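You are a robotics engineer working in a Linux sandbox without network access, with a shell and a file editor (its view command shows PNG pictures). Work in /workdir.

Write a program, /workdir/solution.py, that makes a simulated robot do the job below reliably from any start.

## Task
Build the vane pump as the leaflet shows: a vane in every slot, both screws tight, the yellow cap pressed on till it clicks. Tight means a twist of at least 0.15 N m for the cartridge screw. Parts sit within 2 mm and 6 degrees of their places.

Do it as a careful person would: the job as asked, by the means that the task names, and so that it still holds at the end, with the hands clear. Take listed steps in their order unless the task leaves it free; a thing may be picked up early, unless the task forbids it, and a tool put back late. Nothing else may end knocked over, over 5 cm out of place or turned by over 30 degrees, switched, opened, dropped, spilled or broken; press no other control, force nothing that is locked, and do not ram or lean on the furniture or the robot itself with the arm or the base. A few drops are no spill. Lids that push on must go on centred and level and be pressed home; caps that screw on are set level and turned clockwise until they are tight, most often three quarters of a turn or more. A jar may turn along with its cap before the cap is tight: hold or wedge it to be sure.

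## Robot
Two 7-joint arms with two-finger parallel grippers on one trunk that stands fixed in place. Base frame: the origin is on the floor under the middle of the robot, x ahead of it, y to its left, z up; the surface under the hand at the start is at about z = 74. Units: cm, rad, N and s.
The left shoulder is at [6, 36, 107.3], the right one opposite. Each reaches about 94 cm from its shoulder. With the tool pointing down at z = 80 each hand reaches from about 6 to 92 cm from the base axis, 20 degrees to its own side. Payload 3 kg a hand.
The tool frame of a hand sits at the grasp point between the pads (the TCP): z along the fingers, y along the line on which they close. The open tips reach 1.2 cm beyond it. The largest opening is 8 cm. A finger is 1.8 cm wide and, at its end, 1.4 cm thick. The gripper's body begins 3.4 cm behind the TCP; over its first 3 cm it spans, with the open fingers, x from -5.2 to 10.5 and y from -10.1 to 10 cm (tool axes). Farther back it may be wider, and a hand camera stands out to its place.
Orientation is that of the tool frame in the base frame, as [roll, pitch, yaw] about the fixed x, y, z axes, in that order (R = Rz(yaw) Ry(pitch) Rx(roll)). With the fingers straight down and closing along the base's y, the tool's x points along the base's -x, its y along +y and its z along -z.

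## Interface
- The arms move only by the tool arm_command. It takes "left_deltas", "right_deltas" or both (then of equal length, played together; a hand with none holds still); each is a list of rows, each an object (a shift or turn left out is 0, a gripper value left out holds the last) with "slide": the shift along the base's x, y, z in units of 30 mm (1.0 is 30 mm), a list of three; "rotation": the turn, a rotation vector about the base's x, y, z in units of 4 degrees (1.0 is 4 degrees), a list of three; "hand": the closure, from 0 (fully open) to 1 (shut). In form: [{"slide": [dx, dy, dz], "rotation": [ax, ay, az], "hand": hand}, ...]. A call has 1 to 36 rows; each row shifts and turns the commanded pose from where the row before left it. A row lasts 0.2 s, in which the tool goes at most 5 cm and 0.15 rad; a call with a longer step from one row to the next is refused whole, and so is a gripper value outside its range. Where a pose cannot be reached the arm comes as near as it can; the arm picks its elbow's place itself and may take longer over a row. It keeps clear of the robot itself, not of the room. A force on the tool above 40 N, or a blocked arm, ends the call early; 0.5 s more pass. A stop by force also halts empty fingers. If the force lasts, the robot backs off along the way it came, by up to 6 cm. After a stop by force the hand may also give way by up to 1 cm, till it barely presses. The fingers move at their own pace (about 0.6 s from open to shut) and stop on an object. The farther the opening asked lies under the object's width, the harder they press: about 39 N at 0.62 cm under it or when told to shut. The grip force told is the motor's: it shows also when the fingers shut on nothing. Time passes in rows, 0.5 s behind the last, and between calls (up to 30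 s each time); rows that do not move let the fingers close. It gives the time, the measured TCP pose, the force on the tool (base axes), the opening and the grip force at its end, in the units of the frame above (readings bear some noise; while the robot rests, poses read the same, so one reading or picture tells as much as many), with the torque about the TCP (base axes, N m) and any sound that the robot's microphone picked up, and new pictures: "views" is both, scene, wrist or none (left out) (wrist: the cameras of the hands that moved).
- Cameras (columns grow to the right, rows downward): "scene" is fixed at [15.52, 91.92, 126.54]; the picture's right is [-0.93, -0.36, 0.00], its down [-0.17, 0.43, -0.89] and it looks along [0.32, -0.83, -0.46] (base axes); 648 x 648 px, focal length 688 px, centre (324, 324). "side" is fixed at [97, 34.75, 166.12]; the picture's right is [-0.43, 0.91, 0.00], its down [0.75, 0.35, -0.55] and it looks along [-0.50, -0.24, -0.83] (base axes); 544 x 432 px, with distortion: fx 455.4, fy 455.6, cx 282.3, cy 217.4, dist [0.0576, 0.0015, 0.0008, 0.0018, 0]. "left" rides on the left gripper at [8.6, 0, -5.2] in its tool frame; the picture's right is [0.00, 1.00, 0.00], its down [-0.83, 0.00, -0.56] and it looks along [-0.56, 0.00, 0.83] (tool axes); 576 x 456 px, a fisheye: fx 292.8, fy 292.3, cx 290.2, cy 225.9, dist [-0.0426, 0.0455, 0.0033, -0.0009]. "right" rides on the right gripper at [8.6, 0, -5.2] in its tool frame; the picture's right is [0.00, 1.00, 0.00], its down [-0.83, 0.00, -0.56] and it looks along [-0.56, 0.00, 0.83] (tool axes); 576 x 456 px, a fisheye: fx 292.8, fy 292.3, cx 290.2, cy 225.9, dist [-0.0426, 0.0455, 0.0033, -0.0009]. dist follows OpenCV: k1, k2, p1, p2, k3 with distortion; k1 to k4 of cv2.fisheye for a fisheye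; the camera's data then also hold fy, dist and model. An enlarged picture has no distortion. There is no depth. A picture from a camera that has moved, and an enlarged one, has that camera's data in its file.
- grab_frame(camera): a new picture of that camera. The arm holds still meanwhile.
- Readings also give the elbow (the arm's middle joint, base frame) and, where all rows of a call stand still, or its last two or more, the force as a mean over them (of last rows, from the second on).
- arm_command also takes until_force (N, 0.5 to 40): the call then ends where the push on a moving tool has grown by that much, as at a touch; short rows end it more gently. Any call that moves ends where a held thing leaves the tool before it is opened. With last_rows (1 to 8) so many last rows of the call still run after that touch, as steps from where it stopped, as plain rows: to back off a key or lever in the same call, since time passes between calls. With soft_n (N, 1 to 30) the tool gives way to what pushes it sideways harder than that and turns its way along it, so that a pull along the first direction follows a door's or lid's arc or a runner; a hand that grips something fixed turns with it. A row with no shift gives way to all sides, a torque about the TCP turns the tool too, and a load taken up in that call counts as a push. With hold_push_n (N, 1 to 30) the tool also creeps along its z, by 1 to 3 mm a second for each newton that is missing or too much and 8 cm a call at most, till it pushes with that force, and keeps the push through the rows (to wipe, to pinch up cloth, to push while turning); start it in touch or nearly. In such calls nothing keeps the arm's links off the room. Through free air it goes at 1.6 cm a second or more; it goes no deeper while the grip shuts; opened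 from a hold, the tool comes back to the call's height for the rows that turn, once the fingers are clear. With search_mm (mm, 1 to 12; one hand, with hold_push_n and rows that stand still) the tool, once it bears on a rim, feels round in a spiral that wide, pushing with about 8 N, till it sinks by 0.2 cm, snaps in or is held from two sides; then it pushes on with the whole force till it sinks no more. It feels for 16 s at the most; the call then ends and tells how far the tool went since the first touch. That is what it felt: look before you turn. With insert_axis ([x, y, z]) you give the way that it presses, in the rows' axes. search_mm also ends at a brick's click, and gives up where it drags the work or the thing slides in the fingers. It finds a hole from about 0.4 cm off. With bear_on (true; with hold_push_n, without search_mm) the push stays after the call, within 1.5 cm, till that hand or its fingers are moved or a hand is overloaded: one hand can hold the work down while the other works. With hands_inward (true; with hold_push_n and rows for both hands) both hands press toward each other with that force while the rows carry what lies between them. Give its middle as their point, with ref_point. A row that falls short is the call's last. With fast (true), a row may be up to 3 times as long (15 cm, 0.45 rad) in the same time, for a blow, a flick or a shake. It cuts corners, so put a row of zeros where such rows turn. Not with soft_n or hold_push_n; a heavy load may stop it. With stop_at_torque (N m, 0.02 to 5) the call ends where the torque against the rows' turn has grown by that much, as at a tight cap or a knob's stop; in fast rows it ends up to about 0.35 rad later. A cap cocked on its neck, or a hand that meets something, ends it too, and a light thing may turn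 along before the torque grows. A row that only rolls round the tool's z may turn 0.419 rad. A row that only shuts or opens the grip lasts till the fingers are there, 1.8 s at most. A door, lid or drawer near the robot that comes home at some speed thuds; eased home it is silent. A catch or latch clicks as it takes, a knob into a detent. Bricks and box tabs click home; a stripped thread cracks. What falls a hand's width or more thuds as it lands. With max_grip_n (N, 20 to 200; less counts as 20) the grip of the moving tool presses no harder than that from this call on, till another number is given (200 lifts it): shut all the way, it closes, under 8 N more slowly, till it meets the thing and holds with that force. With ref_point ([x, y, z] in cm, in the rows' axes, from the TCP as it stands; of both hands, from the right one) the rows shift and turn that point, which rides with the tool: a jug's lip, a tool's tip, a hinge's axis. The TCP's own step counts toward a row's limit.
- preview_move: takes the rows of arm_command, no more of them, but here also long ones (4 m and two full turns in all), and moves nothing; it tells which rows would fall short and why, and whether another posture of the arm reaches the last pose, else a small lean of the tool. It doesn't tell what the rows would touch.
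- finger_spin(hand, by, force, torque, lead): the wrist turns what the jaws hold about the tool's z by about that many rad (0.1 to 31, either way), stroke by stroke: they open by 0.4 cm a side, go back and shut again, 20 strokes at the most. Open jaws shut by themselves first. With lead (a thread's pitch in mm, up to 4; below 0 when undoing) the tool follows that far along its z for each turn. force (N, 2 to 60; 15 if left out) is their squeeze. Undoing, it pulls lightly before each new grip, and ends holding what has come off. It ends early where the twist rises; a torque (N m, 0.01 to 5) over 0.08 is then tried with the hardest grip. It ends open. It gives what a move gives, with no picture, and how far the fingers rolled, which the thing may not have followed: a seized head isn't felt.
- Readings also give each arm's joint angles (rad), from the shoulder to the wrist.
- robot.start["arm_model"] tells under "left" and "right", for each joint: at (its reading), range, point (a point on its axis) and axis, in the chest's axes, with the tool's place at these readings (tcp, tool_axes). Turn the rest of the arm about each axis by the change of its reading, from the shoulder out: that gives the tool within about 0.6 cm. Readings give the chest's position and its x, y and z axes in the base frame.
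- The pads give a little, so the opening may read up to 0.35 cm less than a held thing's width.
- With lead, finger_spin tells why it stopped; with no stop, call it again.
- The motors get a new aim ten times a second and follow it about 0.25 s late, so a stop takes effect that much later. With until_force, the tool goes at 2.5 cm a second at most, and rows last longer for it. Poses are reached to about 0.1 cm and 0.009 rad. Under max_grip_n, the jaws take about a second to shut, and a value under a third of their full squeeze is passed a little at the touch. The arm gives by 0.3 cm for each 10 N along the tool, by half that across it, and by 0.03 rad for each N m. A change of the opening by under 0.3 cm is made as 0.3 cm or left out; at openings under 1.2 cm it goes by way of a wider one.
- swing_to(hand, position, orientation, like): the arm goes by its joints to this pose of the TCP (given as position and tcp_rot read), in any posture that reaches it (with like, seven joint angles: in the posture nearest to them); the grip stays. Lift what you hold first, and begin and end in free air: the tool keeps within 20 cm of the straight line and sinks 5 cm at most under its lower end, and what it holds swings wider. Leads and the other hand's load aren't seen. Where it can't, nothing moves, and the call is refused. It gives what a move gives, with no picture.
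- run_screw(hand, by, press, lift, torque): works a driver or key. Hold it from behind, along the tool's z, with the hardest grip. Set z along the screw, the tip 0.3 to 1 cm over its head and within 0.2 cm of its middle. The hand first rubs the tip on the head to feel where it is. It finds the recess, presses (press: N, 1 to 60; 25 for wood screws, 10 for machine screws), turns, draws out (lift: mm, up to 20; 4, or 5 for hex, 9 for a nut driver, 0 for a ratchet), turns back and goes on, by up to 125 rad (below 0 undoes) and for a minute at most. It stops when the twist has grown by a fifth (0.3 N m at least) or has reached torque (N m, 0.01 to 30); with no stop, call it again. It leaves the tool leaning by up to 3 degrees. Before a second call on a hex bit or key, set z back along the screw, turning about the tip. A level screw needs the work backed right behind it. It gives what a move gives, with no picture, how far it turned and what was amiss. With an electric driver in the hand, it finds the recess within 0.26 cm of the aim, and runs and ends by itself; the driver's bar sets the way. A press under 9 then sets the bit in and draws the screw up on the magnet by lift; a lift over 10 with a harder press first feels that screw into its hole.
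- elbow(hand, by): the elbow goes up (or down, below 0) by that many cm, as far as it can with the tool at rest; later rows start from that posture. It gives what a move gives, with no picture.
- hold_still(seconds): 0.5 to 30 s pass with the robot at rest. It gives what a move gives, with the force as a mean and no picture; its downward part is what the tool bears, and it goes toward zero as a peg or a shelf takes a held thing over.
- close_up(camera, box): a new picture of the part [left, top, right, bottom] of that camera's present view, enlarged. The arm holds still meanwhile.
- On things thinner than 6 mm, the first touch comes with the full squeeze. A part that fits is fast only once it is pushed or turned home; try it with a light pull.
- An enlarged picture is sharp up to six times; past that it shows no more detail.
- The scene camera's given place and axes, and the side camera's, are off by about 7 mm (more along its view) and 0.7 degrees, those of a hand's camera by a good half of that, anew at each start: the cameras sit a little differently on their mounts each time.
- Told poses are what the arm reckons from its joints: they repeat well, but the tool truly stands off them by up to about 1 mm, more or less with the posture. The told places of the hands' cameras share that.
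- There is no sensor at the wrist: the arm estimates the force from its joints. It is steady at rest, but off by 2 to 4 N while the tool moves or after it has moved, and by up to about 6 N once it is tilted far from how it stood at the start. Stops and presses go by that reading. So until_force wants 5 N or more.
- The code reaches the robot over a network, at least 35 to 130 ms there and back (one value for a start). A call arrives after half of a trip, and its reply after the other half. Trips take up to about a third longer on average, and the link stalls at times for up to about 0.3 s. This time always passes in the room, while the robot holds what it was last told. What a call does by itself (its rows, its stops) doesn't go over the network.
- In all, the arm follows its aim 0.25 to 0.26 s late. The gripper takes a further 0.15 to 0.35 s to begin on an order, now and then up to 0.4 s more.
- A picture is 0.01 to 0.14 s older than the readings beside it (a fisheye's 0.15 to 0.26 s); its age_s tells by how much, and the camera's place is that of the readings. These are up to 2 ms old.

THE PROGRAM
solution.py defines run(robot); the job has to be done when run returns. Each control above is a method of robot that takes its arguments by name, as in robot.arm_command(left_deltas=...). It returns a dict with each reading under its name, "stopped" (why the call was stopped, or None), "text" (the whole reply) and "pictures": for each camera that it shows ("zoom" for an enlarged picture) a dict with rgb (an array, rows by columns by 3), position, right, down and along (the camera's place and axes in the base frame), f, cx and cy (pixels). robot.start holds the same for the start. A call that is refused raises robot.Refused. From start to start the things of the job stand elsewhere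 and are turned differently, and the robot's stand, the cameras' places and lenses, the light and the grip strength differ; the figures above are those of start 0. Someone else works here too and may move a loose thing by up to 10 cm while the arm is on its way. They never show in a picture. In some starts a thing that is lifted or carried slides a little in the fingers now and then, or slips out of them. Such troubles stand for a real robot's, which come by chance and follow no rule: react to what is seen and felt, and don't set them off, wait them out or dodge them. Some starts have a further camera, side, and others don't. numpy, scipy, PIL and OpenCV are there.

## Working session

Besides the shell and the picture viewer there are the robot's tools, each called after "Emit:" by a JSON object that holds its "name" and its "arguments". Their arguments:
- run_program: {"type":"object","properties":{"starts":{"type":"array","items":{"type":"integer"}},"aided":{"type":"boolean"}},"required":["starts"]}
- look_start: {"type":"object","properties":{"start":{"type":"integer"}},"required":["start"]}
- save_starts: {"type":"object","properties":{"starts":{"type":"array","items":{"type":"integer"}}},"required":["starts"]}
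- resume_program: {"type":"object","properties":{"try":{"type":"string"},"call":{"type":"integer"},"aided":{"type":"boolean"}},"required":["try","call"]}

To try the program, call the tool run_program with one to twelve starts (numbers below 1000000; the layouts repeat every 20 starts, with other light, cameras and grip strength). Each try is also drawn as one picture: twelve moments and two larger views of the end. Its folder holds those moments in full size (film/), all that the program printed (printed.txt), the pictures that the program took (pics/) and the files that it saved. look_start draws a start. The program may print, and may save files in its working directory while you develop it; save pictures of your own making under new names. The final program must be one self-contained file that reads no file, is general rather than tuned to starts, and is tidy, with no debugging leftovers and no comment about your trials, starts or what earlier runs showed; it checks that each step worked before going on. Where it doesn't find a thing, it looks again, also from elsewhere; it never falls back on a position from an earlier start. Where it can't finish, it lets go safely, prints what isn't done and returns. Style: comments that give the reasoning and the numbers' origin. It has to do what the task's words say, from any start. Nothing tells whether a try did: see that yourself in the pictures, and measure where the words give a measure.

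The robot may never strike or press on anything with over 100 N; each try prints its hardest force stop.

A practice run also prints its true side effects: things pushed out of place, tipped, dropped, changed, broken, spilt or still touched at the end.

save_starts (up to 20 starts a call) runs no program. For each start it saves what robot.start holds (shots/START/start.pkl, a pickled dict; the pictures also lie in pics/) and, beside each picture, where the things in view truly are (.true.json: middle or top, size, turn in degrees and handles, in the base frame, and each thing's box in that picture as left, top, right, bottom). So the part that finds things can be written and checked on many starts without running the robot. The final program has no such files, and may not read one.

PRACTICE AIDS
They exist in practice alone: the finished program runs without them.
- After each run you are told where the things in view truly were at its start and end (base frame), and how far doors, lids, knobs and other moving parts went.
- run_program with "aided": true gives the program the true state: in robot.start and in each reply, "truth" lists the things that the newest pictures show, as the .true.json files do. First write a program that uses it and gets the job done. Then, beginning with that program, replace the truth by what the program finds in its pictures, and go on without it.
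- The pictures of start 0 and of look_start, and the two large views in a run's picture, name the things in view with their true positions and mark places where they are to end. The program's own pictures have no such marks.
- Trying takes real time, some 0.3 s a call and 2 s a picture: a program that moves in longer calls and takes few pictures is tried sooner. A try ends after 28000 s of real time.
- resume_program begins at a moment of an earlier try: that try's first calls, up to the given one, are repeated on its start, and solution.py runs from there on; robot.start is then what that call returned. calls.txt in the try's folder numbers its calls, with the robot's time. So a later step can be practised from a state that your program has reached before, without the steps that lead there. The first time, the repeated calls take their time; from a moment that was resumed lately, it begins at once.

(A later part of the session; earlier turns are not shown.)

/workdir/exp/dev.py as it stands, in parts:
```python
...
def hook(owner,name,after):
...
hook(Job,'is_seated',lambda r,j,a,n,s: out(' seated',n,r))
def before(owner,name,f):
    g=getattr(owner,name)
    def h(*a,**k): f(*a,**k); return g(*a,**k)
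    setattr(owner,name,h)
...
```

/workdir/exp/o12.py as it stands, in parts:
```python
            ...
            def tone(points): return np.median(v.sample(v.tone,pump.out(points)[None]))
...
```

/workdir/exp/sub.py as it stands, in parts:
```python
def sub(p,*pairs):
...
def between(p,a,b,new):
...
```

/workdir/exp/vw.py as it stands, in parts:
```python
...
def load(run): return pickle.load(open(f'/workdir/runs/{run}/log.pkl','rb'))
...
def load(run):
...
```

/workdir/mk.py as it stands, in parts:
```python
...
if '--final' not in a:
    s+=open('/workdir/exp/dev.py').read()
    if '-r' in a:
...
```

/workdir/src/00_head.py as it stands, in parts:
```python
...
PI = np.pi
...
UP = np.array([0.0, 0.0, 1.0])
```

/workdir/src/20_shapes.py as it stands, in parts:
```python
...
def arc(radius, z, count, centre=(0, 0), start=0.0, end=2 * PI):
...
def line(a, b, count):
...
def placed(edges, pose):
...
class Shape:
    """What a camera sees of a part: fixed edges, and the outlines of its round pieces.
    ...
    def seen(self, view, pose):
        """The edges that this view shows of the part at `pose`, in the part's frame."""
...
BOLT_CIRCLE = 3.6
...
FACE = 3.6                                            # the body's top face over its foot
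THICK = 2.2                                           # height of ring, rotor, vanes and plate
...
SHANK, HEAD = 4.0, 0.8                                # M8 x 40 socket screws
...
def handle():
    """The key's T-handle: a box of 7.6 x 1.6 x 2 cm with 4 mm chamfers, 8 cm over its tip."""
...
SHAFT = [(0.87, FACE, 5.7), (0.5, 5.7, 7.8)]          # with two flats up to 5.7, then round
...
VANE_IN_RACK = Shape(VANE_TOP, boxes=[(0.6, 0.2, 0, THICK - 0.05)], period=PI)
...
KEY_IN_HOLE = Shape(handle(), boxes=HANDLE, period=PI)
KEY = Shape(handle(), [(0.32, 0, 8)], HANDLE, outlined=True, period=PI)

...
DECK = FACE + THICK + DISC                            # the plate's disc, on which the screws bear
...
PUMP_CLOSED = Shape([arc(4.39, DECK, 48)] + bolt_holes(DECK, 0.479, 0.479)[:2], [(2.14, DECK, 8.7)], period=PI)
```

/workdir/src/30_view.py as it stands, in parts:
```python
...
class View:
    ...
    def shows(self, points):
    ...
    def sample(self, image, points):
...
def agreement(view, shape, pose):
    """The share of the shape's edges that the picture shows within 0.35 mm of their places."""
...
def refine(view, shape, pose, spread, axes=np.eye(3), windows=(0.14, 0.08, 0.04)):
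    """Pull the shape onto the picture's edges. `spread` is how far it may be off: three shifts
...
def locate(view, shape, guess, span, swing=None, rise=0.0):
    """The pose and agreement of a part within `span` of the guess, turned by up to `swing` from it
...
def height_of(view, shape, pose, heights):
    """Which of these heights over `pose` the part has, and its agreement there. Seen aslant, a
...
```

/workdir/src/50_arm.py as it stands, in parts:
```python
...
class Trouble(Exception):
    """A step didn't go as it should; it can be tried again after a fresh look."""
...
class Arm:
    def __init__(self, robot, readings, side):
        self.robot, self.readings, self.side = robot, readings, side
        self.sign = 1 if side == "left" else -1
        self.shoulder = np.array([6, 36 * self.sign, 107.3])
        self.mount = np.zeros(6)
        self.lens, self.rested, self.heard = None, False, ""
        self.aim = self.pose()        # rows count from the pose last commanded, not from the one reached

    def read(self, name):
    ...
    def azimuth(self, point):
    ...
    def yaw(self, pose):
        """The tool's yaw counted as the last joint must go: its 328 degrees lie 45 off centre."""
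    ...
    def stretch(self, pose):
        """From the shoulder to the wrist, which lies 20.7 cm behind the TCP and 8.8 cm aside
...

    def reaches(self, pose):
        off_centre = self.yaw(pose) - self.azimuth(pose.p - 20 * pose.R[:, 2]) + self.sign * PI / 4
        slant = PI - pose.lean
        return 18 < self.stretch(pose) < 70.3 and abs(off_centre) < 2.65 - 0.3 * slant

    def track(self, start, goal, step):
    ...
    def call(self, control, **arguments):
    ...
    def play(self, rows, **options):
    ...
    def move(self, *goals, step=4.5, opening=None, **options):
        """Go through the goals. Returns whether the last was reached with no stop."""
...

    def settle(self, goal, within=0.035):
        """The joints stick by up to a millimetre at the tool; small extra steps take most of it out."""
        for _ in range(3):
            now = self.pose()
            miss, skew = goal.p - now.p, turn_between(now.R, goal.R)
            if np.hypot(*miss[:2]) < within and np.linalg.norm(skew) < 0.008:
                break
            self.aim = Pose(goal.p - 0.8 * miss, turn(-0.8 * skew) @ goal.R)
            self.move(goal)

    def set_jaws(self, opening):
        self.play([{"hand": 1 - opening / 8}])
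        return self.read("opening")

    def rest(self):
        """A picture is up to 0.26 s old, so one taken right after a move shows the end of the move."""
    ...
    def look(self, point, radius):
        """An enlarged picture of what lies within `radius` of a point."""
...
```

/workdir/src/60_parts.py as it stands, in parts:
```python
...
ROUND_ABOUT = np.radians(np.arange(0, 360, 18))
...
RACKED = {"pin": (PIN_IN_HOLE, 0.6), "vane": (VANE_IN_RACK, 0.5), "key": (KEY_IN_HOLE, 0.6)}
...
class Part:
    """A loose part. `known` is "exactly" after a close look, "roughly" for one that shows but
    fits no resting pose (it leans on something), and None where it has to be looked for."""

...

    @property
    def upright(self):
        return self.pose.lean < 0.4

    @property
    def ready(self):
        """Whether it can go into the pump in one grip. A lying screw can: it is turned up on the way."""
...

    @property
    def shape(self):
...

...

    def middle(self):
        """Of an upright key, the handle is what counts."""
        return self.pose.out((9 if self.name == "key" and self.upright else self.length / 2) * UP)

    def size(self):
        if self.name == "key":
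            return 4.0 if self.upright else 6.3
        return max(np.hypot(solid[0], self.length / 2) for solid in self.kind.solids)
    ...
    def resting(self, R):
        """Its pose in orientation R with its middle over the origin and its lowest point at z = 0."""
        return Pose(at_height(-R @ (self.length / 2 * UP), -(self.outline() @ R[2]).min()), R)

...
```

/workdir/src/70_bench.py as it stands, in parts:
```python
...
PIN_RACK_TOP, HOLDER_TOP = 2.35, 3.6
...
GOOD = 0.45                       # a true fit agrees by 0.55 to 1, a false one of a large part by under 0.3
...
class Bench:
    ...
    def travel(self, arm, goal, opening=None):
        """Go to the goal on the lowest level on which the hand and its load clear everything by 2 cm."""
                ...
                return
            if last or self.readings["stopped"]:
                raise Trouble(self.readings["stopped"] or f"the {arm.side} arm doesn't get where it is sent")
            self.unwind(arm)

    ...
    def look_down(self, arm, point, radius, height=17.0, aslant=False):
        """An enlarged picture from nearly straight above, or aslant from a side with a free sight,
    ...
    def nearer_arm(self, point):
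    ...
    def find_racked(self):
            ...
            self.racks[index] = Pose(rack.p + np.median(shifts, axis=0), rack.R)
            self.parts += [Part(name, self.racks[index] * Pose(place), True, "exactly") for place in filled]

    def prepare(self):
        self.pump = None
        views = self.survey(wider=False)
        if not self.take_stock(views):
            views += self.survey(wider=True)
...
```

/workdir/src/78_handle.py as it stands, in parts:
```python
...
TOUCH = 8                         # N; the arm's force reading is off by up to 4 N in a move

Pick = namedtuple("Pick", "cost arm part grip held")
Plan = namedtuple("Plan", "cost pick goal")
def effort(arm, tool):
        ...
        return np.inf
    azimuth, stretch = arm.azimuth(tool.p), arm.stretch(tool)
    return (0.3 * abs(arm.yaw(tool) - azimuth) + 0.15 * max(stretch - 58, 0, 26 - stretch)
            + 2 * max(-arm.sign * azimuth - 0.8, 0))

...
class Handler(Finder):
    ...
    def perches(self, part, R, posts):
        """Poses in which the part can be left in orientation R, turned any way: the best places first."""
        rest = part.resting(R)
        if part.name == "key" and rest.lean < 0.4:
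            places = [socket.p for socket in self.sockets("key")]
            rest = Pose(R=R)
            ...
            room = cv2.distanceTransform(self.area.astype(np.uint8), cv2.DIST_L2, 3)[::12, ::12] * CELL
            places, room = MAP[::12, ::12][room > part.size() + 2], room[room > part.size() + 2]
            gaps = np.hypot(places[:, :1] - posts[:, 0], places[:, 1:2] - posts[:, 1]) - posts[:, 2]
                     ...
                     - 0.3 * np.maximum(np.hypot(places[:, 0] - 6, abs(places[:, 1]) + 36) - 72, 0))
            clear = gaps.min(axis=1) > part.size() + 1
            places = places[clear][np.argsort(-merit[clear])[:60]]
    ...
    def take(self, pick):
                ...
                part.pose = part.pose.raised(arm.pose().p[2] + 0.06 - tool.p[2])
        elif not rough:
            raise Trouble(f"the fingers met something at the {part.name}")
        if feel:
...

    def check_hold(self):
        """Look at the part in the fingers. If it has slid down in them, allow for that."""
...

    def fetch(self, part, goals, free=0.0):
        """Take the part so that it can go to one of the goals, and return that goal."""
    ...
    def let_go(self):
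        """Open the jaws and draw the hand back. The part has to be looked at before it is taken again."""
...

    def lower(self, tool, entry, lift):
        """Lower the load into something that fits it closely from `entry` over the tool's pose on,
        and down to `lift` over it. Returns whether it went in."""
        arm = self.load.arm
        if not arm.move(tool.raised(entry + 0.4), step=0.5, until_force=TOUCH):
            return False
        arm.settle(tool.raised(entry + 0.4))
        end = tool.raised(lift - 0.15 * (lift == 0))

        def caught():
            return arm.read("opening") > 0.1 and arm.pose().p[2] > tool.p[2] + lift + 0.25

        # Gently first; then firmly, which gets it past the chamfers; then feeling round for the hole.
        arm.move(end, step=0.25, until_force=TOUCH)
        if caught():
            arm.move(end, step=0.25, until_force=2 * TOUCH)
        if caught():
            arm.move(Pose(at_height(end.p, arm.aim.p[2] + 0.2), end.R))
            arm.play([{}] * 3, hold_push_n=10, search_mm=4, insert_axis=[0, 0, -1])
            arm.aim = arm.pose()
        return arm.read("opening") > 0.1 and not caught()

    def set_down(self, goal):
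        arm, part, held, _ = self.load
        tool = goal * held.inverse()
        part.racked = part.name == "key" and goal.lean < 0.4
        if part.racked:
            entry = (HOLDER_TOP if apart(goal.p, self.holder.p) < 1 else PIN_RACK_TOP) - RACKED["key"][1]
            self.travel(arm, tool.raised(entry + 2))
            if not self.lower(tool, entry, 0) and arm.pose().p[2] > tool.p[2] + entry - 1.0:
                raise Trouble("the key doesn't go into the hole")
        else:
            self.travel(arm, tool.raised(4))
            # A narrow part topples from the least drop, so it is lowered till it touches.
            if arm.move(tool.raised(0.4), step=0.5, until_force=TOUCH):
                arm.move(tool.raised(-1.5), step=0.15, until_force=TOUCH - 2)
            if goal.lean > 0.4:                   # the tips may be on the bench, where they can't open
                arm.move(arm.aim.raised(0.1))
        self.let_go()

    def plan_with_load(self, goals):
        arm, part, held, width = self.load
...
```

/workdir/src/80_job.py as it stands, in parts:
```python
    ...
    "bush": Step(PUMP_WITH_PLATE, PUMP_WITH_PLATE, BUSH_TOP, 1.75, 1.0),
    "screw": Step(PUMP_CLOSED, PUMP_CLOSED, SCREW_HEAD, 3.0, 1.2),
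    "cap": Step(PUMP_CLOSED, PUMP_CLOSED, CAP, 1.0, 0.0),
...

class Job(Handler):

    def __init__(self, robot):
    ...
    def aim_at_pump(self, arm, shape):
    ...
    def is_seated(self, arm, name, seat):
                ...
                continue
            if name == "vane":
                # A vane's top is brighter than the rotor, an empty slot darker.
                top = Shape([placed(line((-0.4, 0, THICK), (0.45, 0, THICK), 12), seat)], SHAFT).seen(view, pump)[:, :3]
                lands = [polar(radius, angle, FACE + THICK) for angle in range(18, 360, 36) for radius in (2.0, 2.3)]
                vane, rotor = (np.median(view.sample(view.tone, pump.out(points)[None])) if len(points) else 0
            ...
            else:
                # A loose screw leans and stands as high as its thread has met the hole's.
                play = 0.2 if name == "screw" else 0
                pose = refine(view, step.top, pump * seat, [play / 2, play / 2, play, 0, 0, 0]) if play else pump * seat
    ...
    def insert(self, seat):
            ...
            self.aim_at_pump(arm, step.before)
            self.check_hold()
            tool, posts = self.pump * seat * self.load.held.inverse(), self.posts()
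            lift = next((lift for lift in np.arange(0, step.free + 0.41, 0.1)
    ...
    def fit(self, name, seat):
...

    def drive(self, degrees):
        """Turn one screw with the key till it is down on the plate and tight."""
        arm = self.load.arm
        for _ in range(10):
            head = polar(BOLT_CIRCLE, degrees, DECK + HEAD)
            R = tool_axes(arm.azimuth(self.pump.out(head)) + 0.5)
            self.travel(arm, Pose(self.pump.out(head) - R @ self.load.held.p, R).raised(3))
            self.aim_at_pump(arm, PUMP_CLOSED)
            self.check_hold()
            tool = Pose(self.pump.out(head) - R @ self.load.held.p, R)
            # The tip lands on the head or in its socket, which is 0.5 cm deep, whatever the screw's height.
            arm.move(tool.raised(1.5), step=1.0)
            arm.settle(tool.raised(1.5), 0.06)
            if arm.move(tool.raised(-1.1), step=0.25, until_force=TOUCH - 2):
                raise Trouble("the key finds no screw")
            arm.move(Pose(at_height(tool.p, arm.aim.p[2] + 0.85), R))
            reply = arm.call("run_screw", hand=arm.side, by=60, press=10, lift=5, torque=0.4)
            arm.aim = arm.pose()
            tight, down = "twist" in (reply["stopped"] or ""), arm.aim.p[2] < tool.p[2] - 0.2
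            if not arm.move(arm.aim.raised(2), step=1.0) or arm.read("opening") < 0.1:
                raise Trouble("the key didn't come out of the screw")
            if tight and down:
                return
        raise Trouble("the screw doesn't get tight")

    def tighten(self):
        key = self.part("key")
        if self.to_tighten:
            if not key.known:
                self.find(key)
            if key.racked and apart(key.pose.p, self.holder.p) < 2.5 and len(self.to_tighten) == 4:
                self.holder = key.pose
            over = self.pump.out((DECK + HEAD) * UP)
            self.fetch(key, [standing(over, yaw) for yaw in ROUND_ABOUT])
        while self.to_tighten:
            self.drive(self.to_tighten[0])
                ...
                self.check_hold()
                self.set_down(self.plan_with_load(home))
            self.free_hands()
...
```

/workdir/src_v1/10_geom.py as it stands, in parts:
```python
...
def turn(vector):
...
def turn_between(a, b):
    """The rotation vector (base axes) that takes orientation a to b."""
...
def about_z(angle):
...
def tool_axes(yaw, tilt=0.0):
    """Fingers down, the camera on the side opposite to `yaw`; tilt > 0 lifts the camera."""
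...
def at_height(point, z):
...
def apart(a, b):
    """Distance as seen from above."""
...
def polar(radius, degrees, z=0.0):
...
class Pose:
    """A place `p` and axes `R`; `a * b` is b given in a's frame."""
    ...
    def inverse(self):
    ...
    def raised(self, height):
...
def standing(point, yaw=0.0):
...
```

```bash
cd /workdir && cat exp/sub.py && cat > exp/ed1.py <<'EOF'
exec(open('/workdir/exp/sub.py').read())
sub('20_shapes.py','KEY = Shape(handle(), [(0.32, 0, 8)]','KEY = Shape(handle() + [arc(0.3, 0, 12)], [(0.32, 0, 8)]')
sub('50_arm.py','''        self.lens, self.rested, self.heard = None, False, ""
''','''        self.lens, self.rested, self.heard = None, False, ""
        self.missed = []              # poses that it fell short of
''','''    def reaches(self, pose):
''','''    def wrist_bend(self, pose):
        """Joint 6 with the elbow up: the angle from forearm to fingers. It ends at -0.58 rad. By the
        arm's model the links are 32.7 and 39.3 cm long, and the forearm's axis is 0.21 rad off its line."""
        behind = pose.p - 20.7 * pose.R[:, 2] - self.shoulder
        out = np.hypot(*behind[:2])
        tilt = np.arctan2(pose.R[:2, 2] @ behind[:2] / out, -pose.R[2, 2])
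        x, z = out - 8.8 * np.cos(tilt), behind[2] - 8.8 * np.sin(tilt)
        corner = np.arccos(min((x * x + z * z + 39.3 ** 2 - 32.7 ** 2) / (2 * 39.3 * np.hypot(x, z)), 1))
        return PI / 2 - (corner + 0.21 - np.arctan2(z, x)) - tilt

    def reaches(self, pose):
''','''abs(off_centre) < 2.65 - 0.3 * slant
''','''abs(off_centre) < 2.65 - 0.3 * slant and self.wrist_bend(pose) > -0.52
''')
between('50_arm.py','    def settle(','    def set_jaws(','''    def settle(self, goal, within=0.035, point=(0, 0, 0)):
        """The joints stick by up to a millimetre at the tool; small extra steps take most of it out.
        What counts is where `point` (tool axes) gets."""
        for _ in range(4):
            now = self.pose()
            miss, skew = goal.out(point) - now.out(point), turn_between(now.R, goal.R)
            if np.hypot(*miss[:2]) < within and np.linalg.norm(skew) < 0.008:
                break
            self.aim = Pose(goal.p - 0.8 * (goal.p - now.p), turn(-0.8 * skew) @ goal.R)
            self.move(goal)

''')
sub('60_parts.py','''        """Of an upright key, the handle is what counts."""
        return self.pose.out((9 if self.name == "key" and self.upright else self.length / 2) * UP)
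''','''        return self.pose.out(self.centre)
''','''    def middle(self):''','''    @property
    def centre(self):
        """Its middle in its own frame. Of the key, the handle is what shows from afar."""
        return (9 if self.name == "key" else self.length / 2) * UP

    def middle(self):''','return 4.0 if self.upright else 6.3','return 4.0 if self.upright else 8.0',
'-R @ (self.length / 2 * UP), -(','-R @ self.centre, -(')
sub('70_bench.py','''            if last or self.readings["stopped"]:
                raise Trouble(self.readings["stopped"] or f"the {arm.side} arm doesn't get where it is sent")
''','''            if self.readings["stopped"]:
                raise Trouble(self.readings["stopped"])
            if last:
                arm.missed.append(goal)
                raise Trouble(f"the {arm.side} arm doesn't get where it is sent")
''','''            self.parts += [Part(name, self.racks[index] * Pose(place), True, "exactly") for place in filled]
''','''            self.parts += [Part(name, self.racks[index] * Pose(place), True, "exactly") for place in filled]
        key = next(part for part in self.parts if part.name == "key")
        pose, merit = locate(self.look_down(self.nearer_arm(key.pose.p), key.middle(), 6.5), key.shape, key.pose, 2.2)
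        if merit > GOOD:
            self.holder = key.pose = pose
''')
sub('78_handle.py','''    azimuth, stretch = arm.azimuth(tool.p), arm.stretch(tool)
''','''    azimuth, stretch = arm.azimuth(tool.p), arm.stretch(tool)
    misses = sum(apart(tool.p, pose.p) < 6 and np.trace(tool.R.T @ pose.R) > 2.7 for pose in arm.missed)
''','''            + 2 * max(-arm.sign * azimuth - 0.8, 0))''','''            + 2 * max(-arm.sign * azimuth - 0.8, 0) + 4 * misses)''',
'''Pick = namedtuple(''','''# Where to tap round a hole that takes a tip from 0.22 cm off: along the hand's heading and across.
TAPS = [(0, 0), (0.27, 0), (-0.27, 0), (0.13, 0.25), (-0.13, -0.25), (0.13, -0.25), (-0.13, 0.25), (0.5, 0), (-0.5, 0)]

Pick = namedtuple(''',
'''        rest = part.resting(R)
        if part.name == "key" and rest.lean < 0.4:''','''        rest = part.resting(R)
        size = Part(part.name, rest).size()
        if part.name == "key" and rest.lean < 0.4:''',
'MAP[::12, ::12][room > part.size() + 2], room[room > part.size() + 2]','MAP[::12, ::12][room > size + 2], room[room > size + 2]',
'gaps.min(axis=1) > part.size() + 1','gaps.min(axis=1) > size + 1',
'''        elif not rough:
            raise Trouble(f"the fingers met''','''        elif not rough and arm.aim.p[2] > above.p[2] + 0.25:
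            raise Trouble(f"the fingers met''')
between('78_handle.py','    def check_hold(','    def fetch(','''    def measure_hold(self):
        """Look at the part in the fingers and allow for how it has slid in them. Returns whether it shows."""
        arm, part, held, _ = self.load
        part.pose = arm.pose() * held
        view = arm.look(part.middle(), part.size() + 1.2)
        if part.name == "key":
            # Side forces on its tip swing it between the pads. It is large enough to show by how much.
            poses = [refine(view, part.shape, part.pose.raised(rise), [0.2, 0.05, 0.2, 0.005, 0.02, 0.005],
                            view.tool.R, (0.2, 0.14, 0.08, 0.04)) for rise in (0, -0.3, -0.6, 0.3)]
            merit, pose = max(((agreement(view, part.shape, pose), pose) for pose in poses), key=lambda fit: fit[0])
        else:
            rise, merit = height_of(view, part.shape, part.pose, np.arange(-0.9, 0.85, 0.05))
            pose = part.pose.raised(rise if abs(rise) > 0.17 else 0)
        if merit > GOOD:
            self.load = self.load._replace(held=view.tool.inverse() * pose)
        return merit > GOOD

    def check_hold(self):
        if self.load.arm.read("opening") < 0.1:
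            raise Trouble(f"the {self.load.part.name} has slipped out")
        if not self.measure_hold():
            raise Trouble(f"the {self.load.part.name} has shifted in the fingers")

''')
between('78_handle.py','    def lower(','    def plan_with_load(','''    def lower(self, tool, entry, lift):
        """Lower the load into something that fits it closely from `entry` over the tool's pose on,
        and down to `lift` over it. Returns whether it went in."""
        arm, part, held, _ = self.load

        def caught(height):
            return arm.read("opening") > 0.1 and arm.pose().p[2] > tool.p[2] + height + 0.25

        # A screw would swing in the fingers rather than slide along, so it is tapped round the hole.
        for ahead, aside in TAPS if part.name == "screw" else TAPS[:1]:
            shift = about_z(arm.yaw(tool)) @ [ahead, aside, 0]
            start = Pose(tool.p + shift, tool.R).raised(entry + 0.4)
            if ahead:
                arm.move(Pose(at_height(arm.aim.p, start.p[2]), start.R))
            if not arm.move(start, step=0.5, until_force=TOUCH):
                return False
            arm.settle(start, point=held.p)
            end = start.raised(lift - entry - 0.4 - 0.15 * (lift == 0))
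            if not arm.move(end, step=0.25, until_force=TOUCH) and not self.readings["stopped"]:
                arm.missed.append(end)
                return False
            if not caught(entry - 0.6):
                break
        # A firm push gets it past the chamfers; failing that, the hand feels round for the hole.
        if caught(lift):
            arm.move(end, step=0.25, until_force=2 * TOUCH)
        if caught(lift):
            arm.move(Pose(at_height(end.p, arm.aim.p[2] + 0.2), end.R))
            arm.play([{}] * 3, hold_push_n=10, search_mm=4, insert_axis=[0, 0, -1])
            arm.aim = arm.pose()
        return arm.read("opening") > 0.1 and not caught(lift)

    def set_down(self, goal):
        arm, part, held, _ = self.load
        tool = goal * held.inverse()
        part.racked = part.name == "key" and goal.lean < 0.4
        if part.racked:
            entry = (HOLDER_TOP if apart(goal.p, self.holder.p) < 1 else PIN_RACK_TOP) - RACKED["key"][1]
            self.travel(arm, tool.raised(entry + 2))
            self.measure_hold()
            tool = goal * self.load.held.inverse()
            if not self.lower(tool, entry, 0) and arm.pose().p[2] > tool.p[2] + entry - 1.0:
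                raise Trouble("the key doesn't go into the hole")
        else:
            self.travel(arm, tool.raised(4))
            # A narrow part topples from the least drop, so it is lowered till it touches.
            if arm.move(tool.raised(0.4), step=0.5, until_force=TOUCH):
                arm.move(tool.raised(-1.5), step=0.15, until_force=TOUCH - 2)
            if goal.lean > 0.4:                   # the tips may be on the bench, where they can't open
                arm.move(arm.aim.raised(0.1))
        self.let_go()

''')
sub('80_job.py','SCREW_HEAD, 3.0, 1.2)','SCREW_HEAD, 3.2, 1.2)')
between('80_job.py','''            if name == "vane":
                # A vane''','''            else:
                # A loose screw''','''            if name == "vane":
                if shows_vane(view, pump, seat):
                    return True
''')
sub('80_job.py','''class Job(Handler):
''','''def shows_vane(view, pump, seat):
    """Whether a vane stands in this slot. Its top is the same steel as the ring's and as bright, glare
    or none; an empty slot has under 0.6 of that tone. A slot behind the shaft can't be judged."""
    top = Shape([placed(line((-0.4, 0, THICK), (0.45, 0, THICK), 12), seat)], SHAFT).seen(view, pump)[:, :3]
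    if len(top) < 12:
        return False
    vane, ring = (np.median(view.sample(view.tone, pump.out(points)[None]))
                  for points in (top, arc(3.9, FACE + THICK, 18)[:, :3]))
    poses = [refine(view, VANE_IN_RACK, pump * seat * Pose([out, 0, 0]), [0.15, 0.06, 0, 0, 0, 0.05], (pump * seat).R)
             for out in (0, 0.25)]
    return vane > 0.8 * ring and max(agreement(view, VANE_IN_RACK, pose) for pose in poses) > GOOD


class Job(Handler):
''')
between('80_job.py','    def drive(','        while self.to_tighten:','''    def drive(self, degrees):
        """Turn one screw with the key till it is down on the plate and tight."""
        arm, head = self.load.arm, polar(BOLT_CIRCLE, degrees, DECK + HEAD)
        R = tool_axes(arm.azimuth(self.pump.out(head)) + 0.5)
        for _ in range(12):
            self.travel(arm, Pose(self.pump.out(head) - R @ self.load.held.p, R).raised(3))
            self.aim_at_pump(arm, PUMP_CLOSED)
            self.check_hold()
            tip = self.load.held.p
            if np.hypot(*tip[:2]) > 0.4:          # run_screw makes up for a lean of 3 degrees, 0.5 cm at the tip
                raise Trouble("the key has swung in the fingers")
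            tool = Pose(self.pump.out(head) - R @ tip, R)
            # The tip lands on the head or in its socket, which is 0.5 cm deep, whatever the screw's height.
            arm.move(tool.raised(1.5), step=1.0)
            if arm.move(tool.raised(-1.1), step=0.25, until_force=TOUCH - 2):
                raise Trouble("the key finds no screw")
            start = Pose(at_height(tool.p, arm.aim.p[2] + 0.85), R)
            arm.move(start)
            arm.settle(start, 0.04, tip)
            reply = arm.call("run_screw", hand=arm.side, by=60, press=10, lift=5, torque=0.4)
            arm.aim = arm.pose()
            tight, down = "twist" in (reply["stopped"] or ""), arm.aim.p[2] < tool.p[2] - 0.2
            if not arm.move(arm.aim.raised(2), step=1.0) or arm.read("opening") < 0.1:
                raise Trouble("the key didn't come out of the screw")
            if tight and down:
                return
        raise Trouble("the screw doesn't get tight")

    def tighten(self):
        key = self.part("key")
        if self.to_tighten:
            self.fetch(key, [standing(self.pump.out((DECK + HEAD) * UP), yaw) for yaw in ROUND_ABOUT])
''')
sub('80_job.py','''                self.check_hold()
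                self.set_down(self.plan_with_load(home))''','''                self.set_down(self.plan_with_load(home))''')
cat=open('/workdir/exp/dev.py').read()
if 'measure_hold' not in cat:
    open('/workdir/exp/dev.py','w').write(cat.replace("def before(owner","hook(Job,'measure_hold',lambda r,j: j.load.part.name=='key' and out(' key hold',r,j.load.held.p,round(float(np.arcsin(j.load.held.R[0,2])),3)))\ndef before(owner"))
EOF
python3 exp/ed1.py && ./mk.py && python3 -c "import solution" && cat exp/o8.py | head -40
```

```text
def sub(p,*pairs):
    p='/workdir/src/'+p if '/' not in p else p
    s=open(p).read()
    for a,b in zip(pairs[::2],pairs[1::2]):
        assert s.count(a)==1,(p,a,s.count(a)); s=s.replace(a,b)
    open(p,'w').write(s)
def between(p,a,b,new):
    p='/workdir/src/'+p if '/' not in p else p
    s=open(p).read(); i=s.index(a); j=s.index(b,i+1) if b else len(s); open(p,'w').write(s[:i]+new+s[j:])
# Monte Carlo: parts dropped between rack and pump; can the planner get them?
exec(open('/workdir/exp/o5.py').read().split("if __name__")[0])
def st(r,i):
    j=state(r,1)
    if j.area is None: j.edge,j.area=work_area(j.bare)
    for s in j.steps()[1:i]:
        if len(s[2])==2: j.parts.remove(j.part(s[0])); j.fitted.append(s[2])
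    return j
rng=np.random.default_rng(int(sys.argv[1])); fails=[]; N=0
for r in [f'028_start{s}' for s in range(22,26)]+[f'029_start{s}' for s in range(26,34)]:
    for name,i in [(x,dict(pin=rng.integers(1,3),vane=rng.integers(5,15),bush=16,screw=17)[x]) for x in sys.argv[2:]]:
        j=st(r,i); src=j.part(name); j.parts.remove(src); posts=j.posts()
        while 1:
            t=rng.uniform(0,.9); xy=src.pose.p*(1-t)+j.pump.p*t+rng.normal(0,2.5,3); R=src.rests(); p=Part(name,standing(at_height(xy,TABLE),rng.uniform(0,6.3))*R[rng.integers(len(R)>2 and rng.random()<.7 or len(R)==2,len(R)) if len(R)>1 else 0],known='exactly')
            o=p.pose.out(p.outline()); o=np.vstack([o,p.middle()]); o[:,2]=TABLE
            if clearance(posts,o)>0 and on_map(j.area,p.middle()): break
        j.parts.append(p); P=p.pose; c=chain(j,p); N+=1
        if 'FAIL' in c or c.count('|')>2 or float(c.split()[-1][:-1])>8: print(r,name,i,P.p[:2].round(1),f'lean {P.lean:.1f} gap {clearance(posts,o):.1f} pump {apart(P.p,j.pump.p):.1f}',c)
print(N)
```

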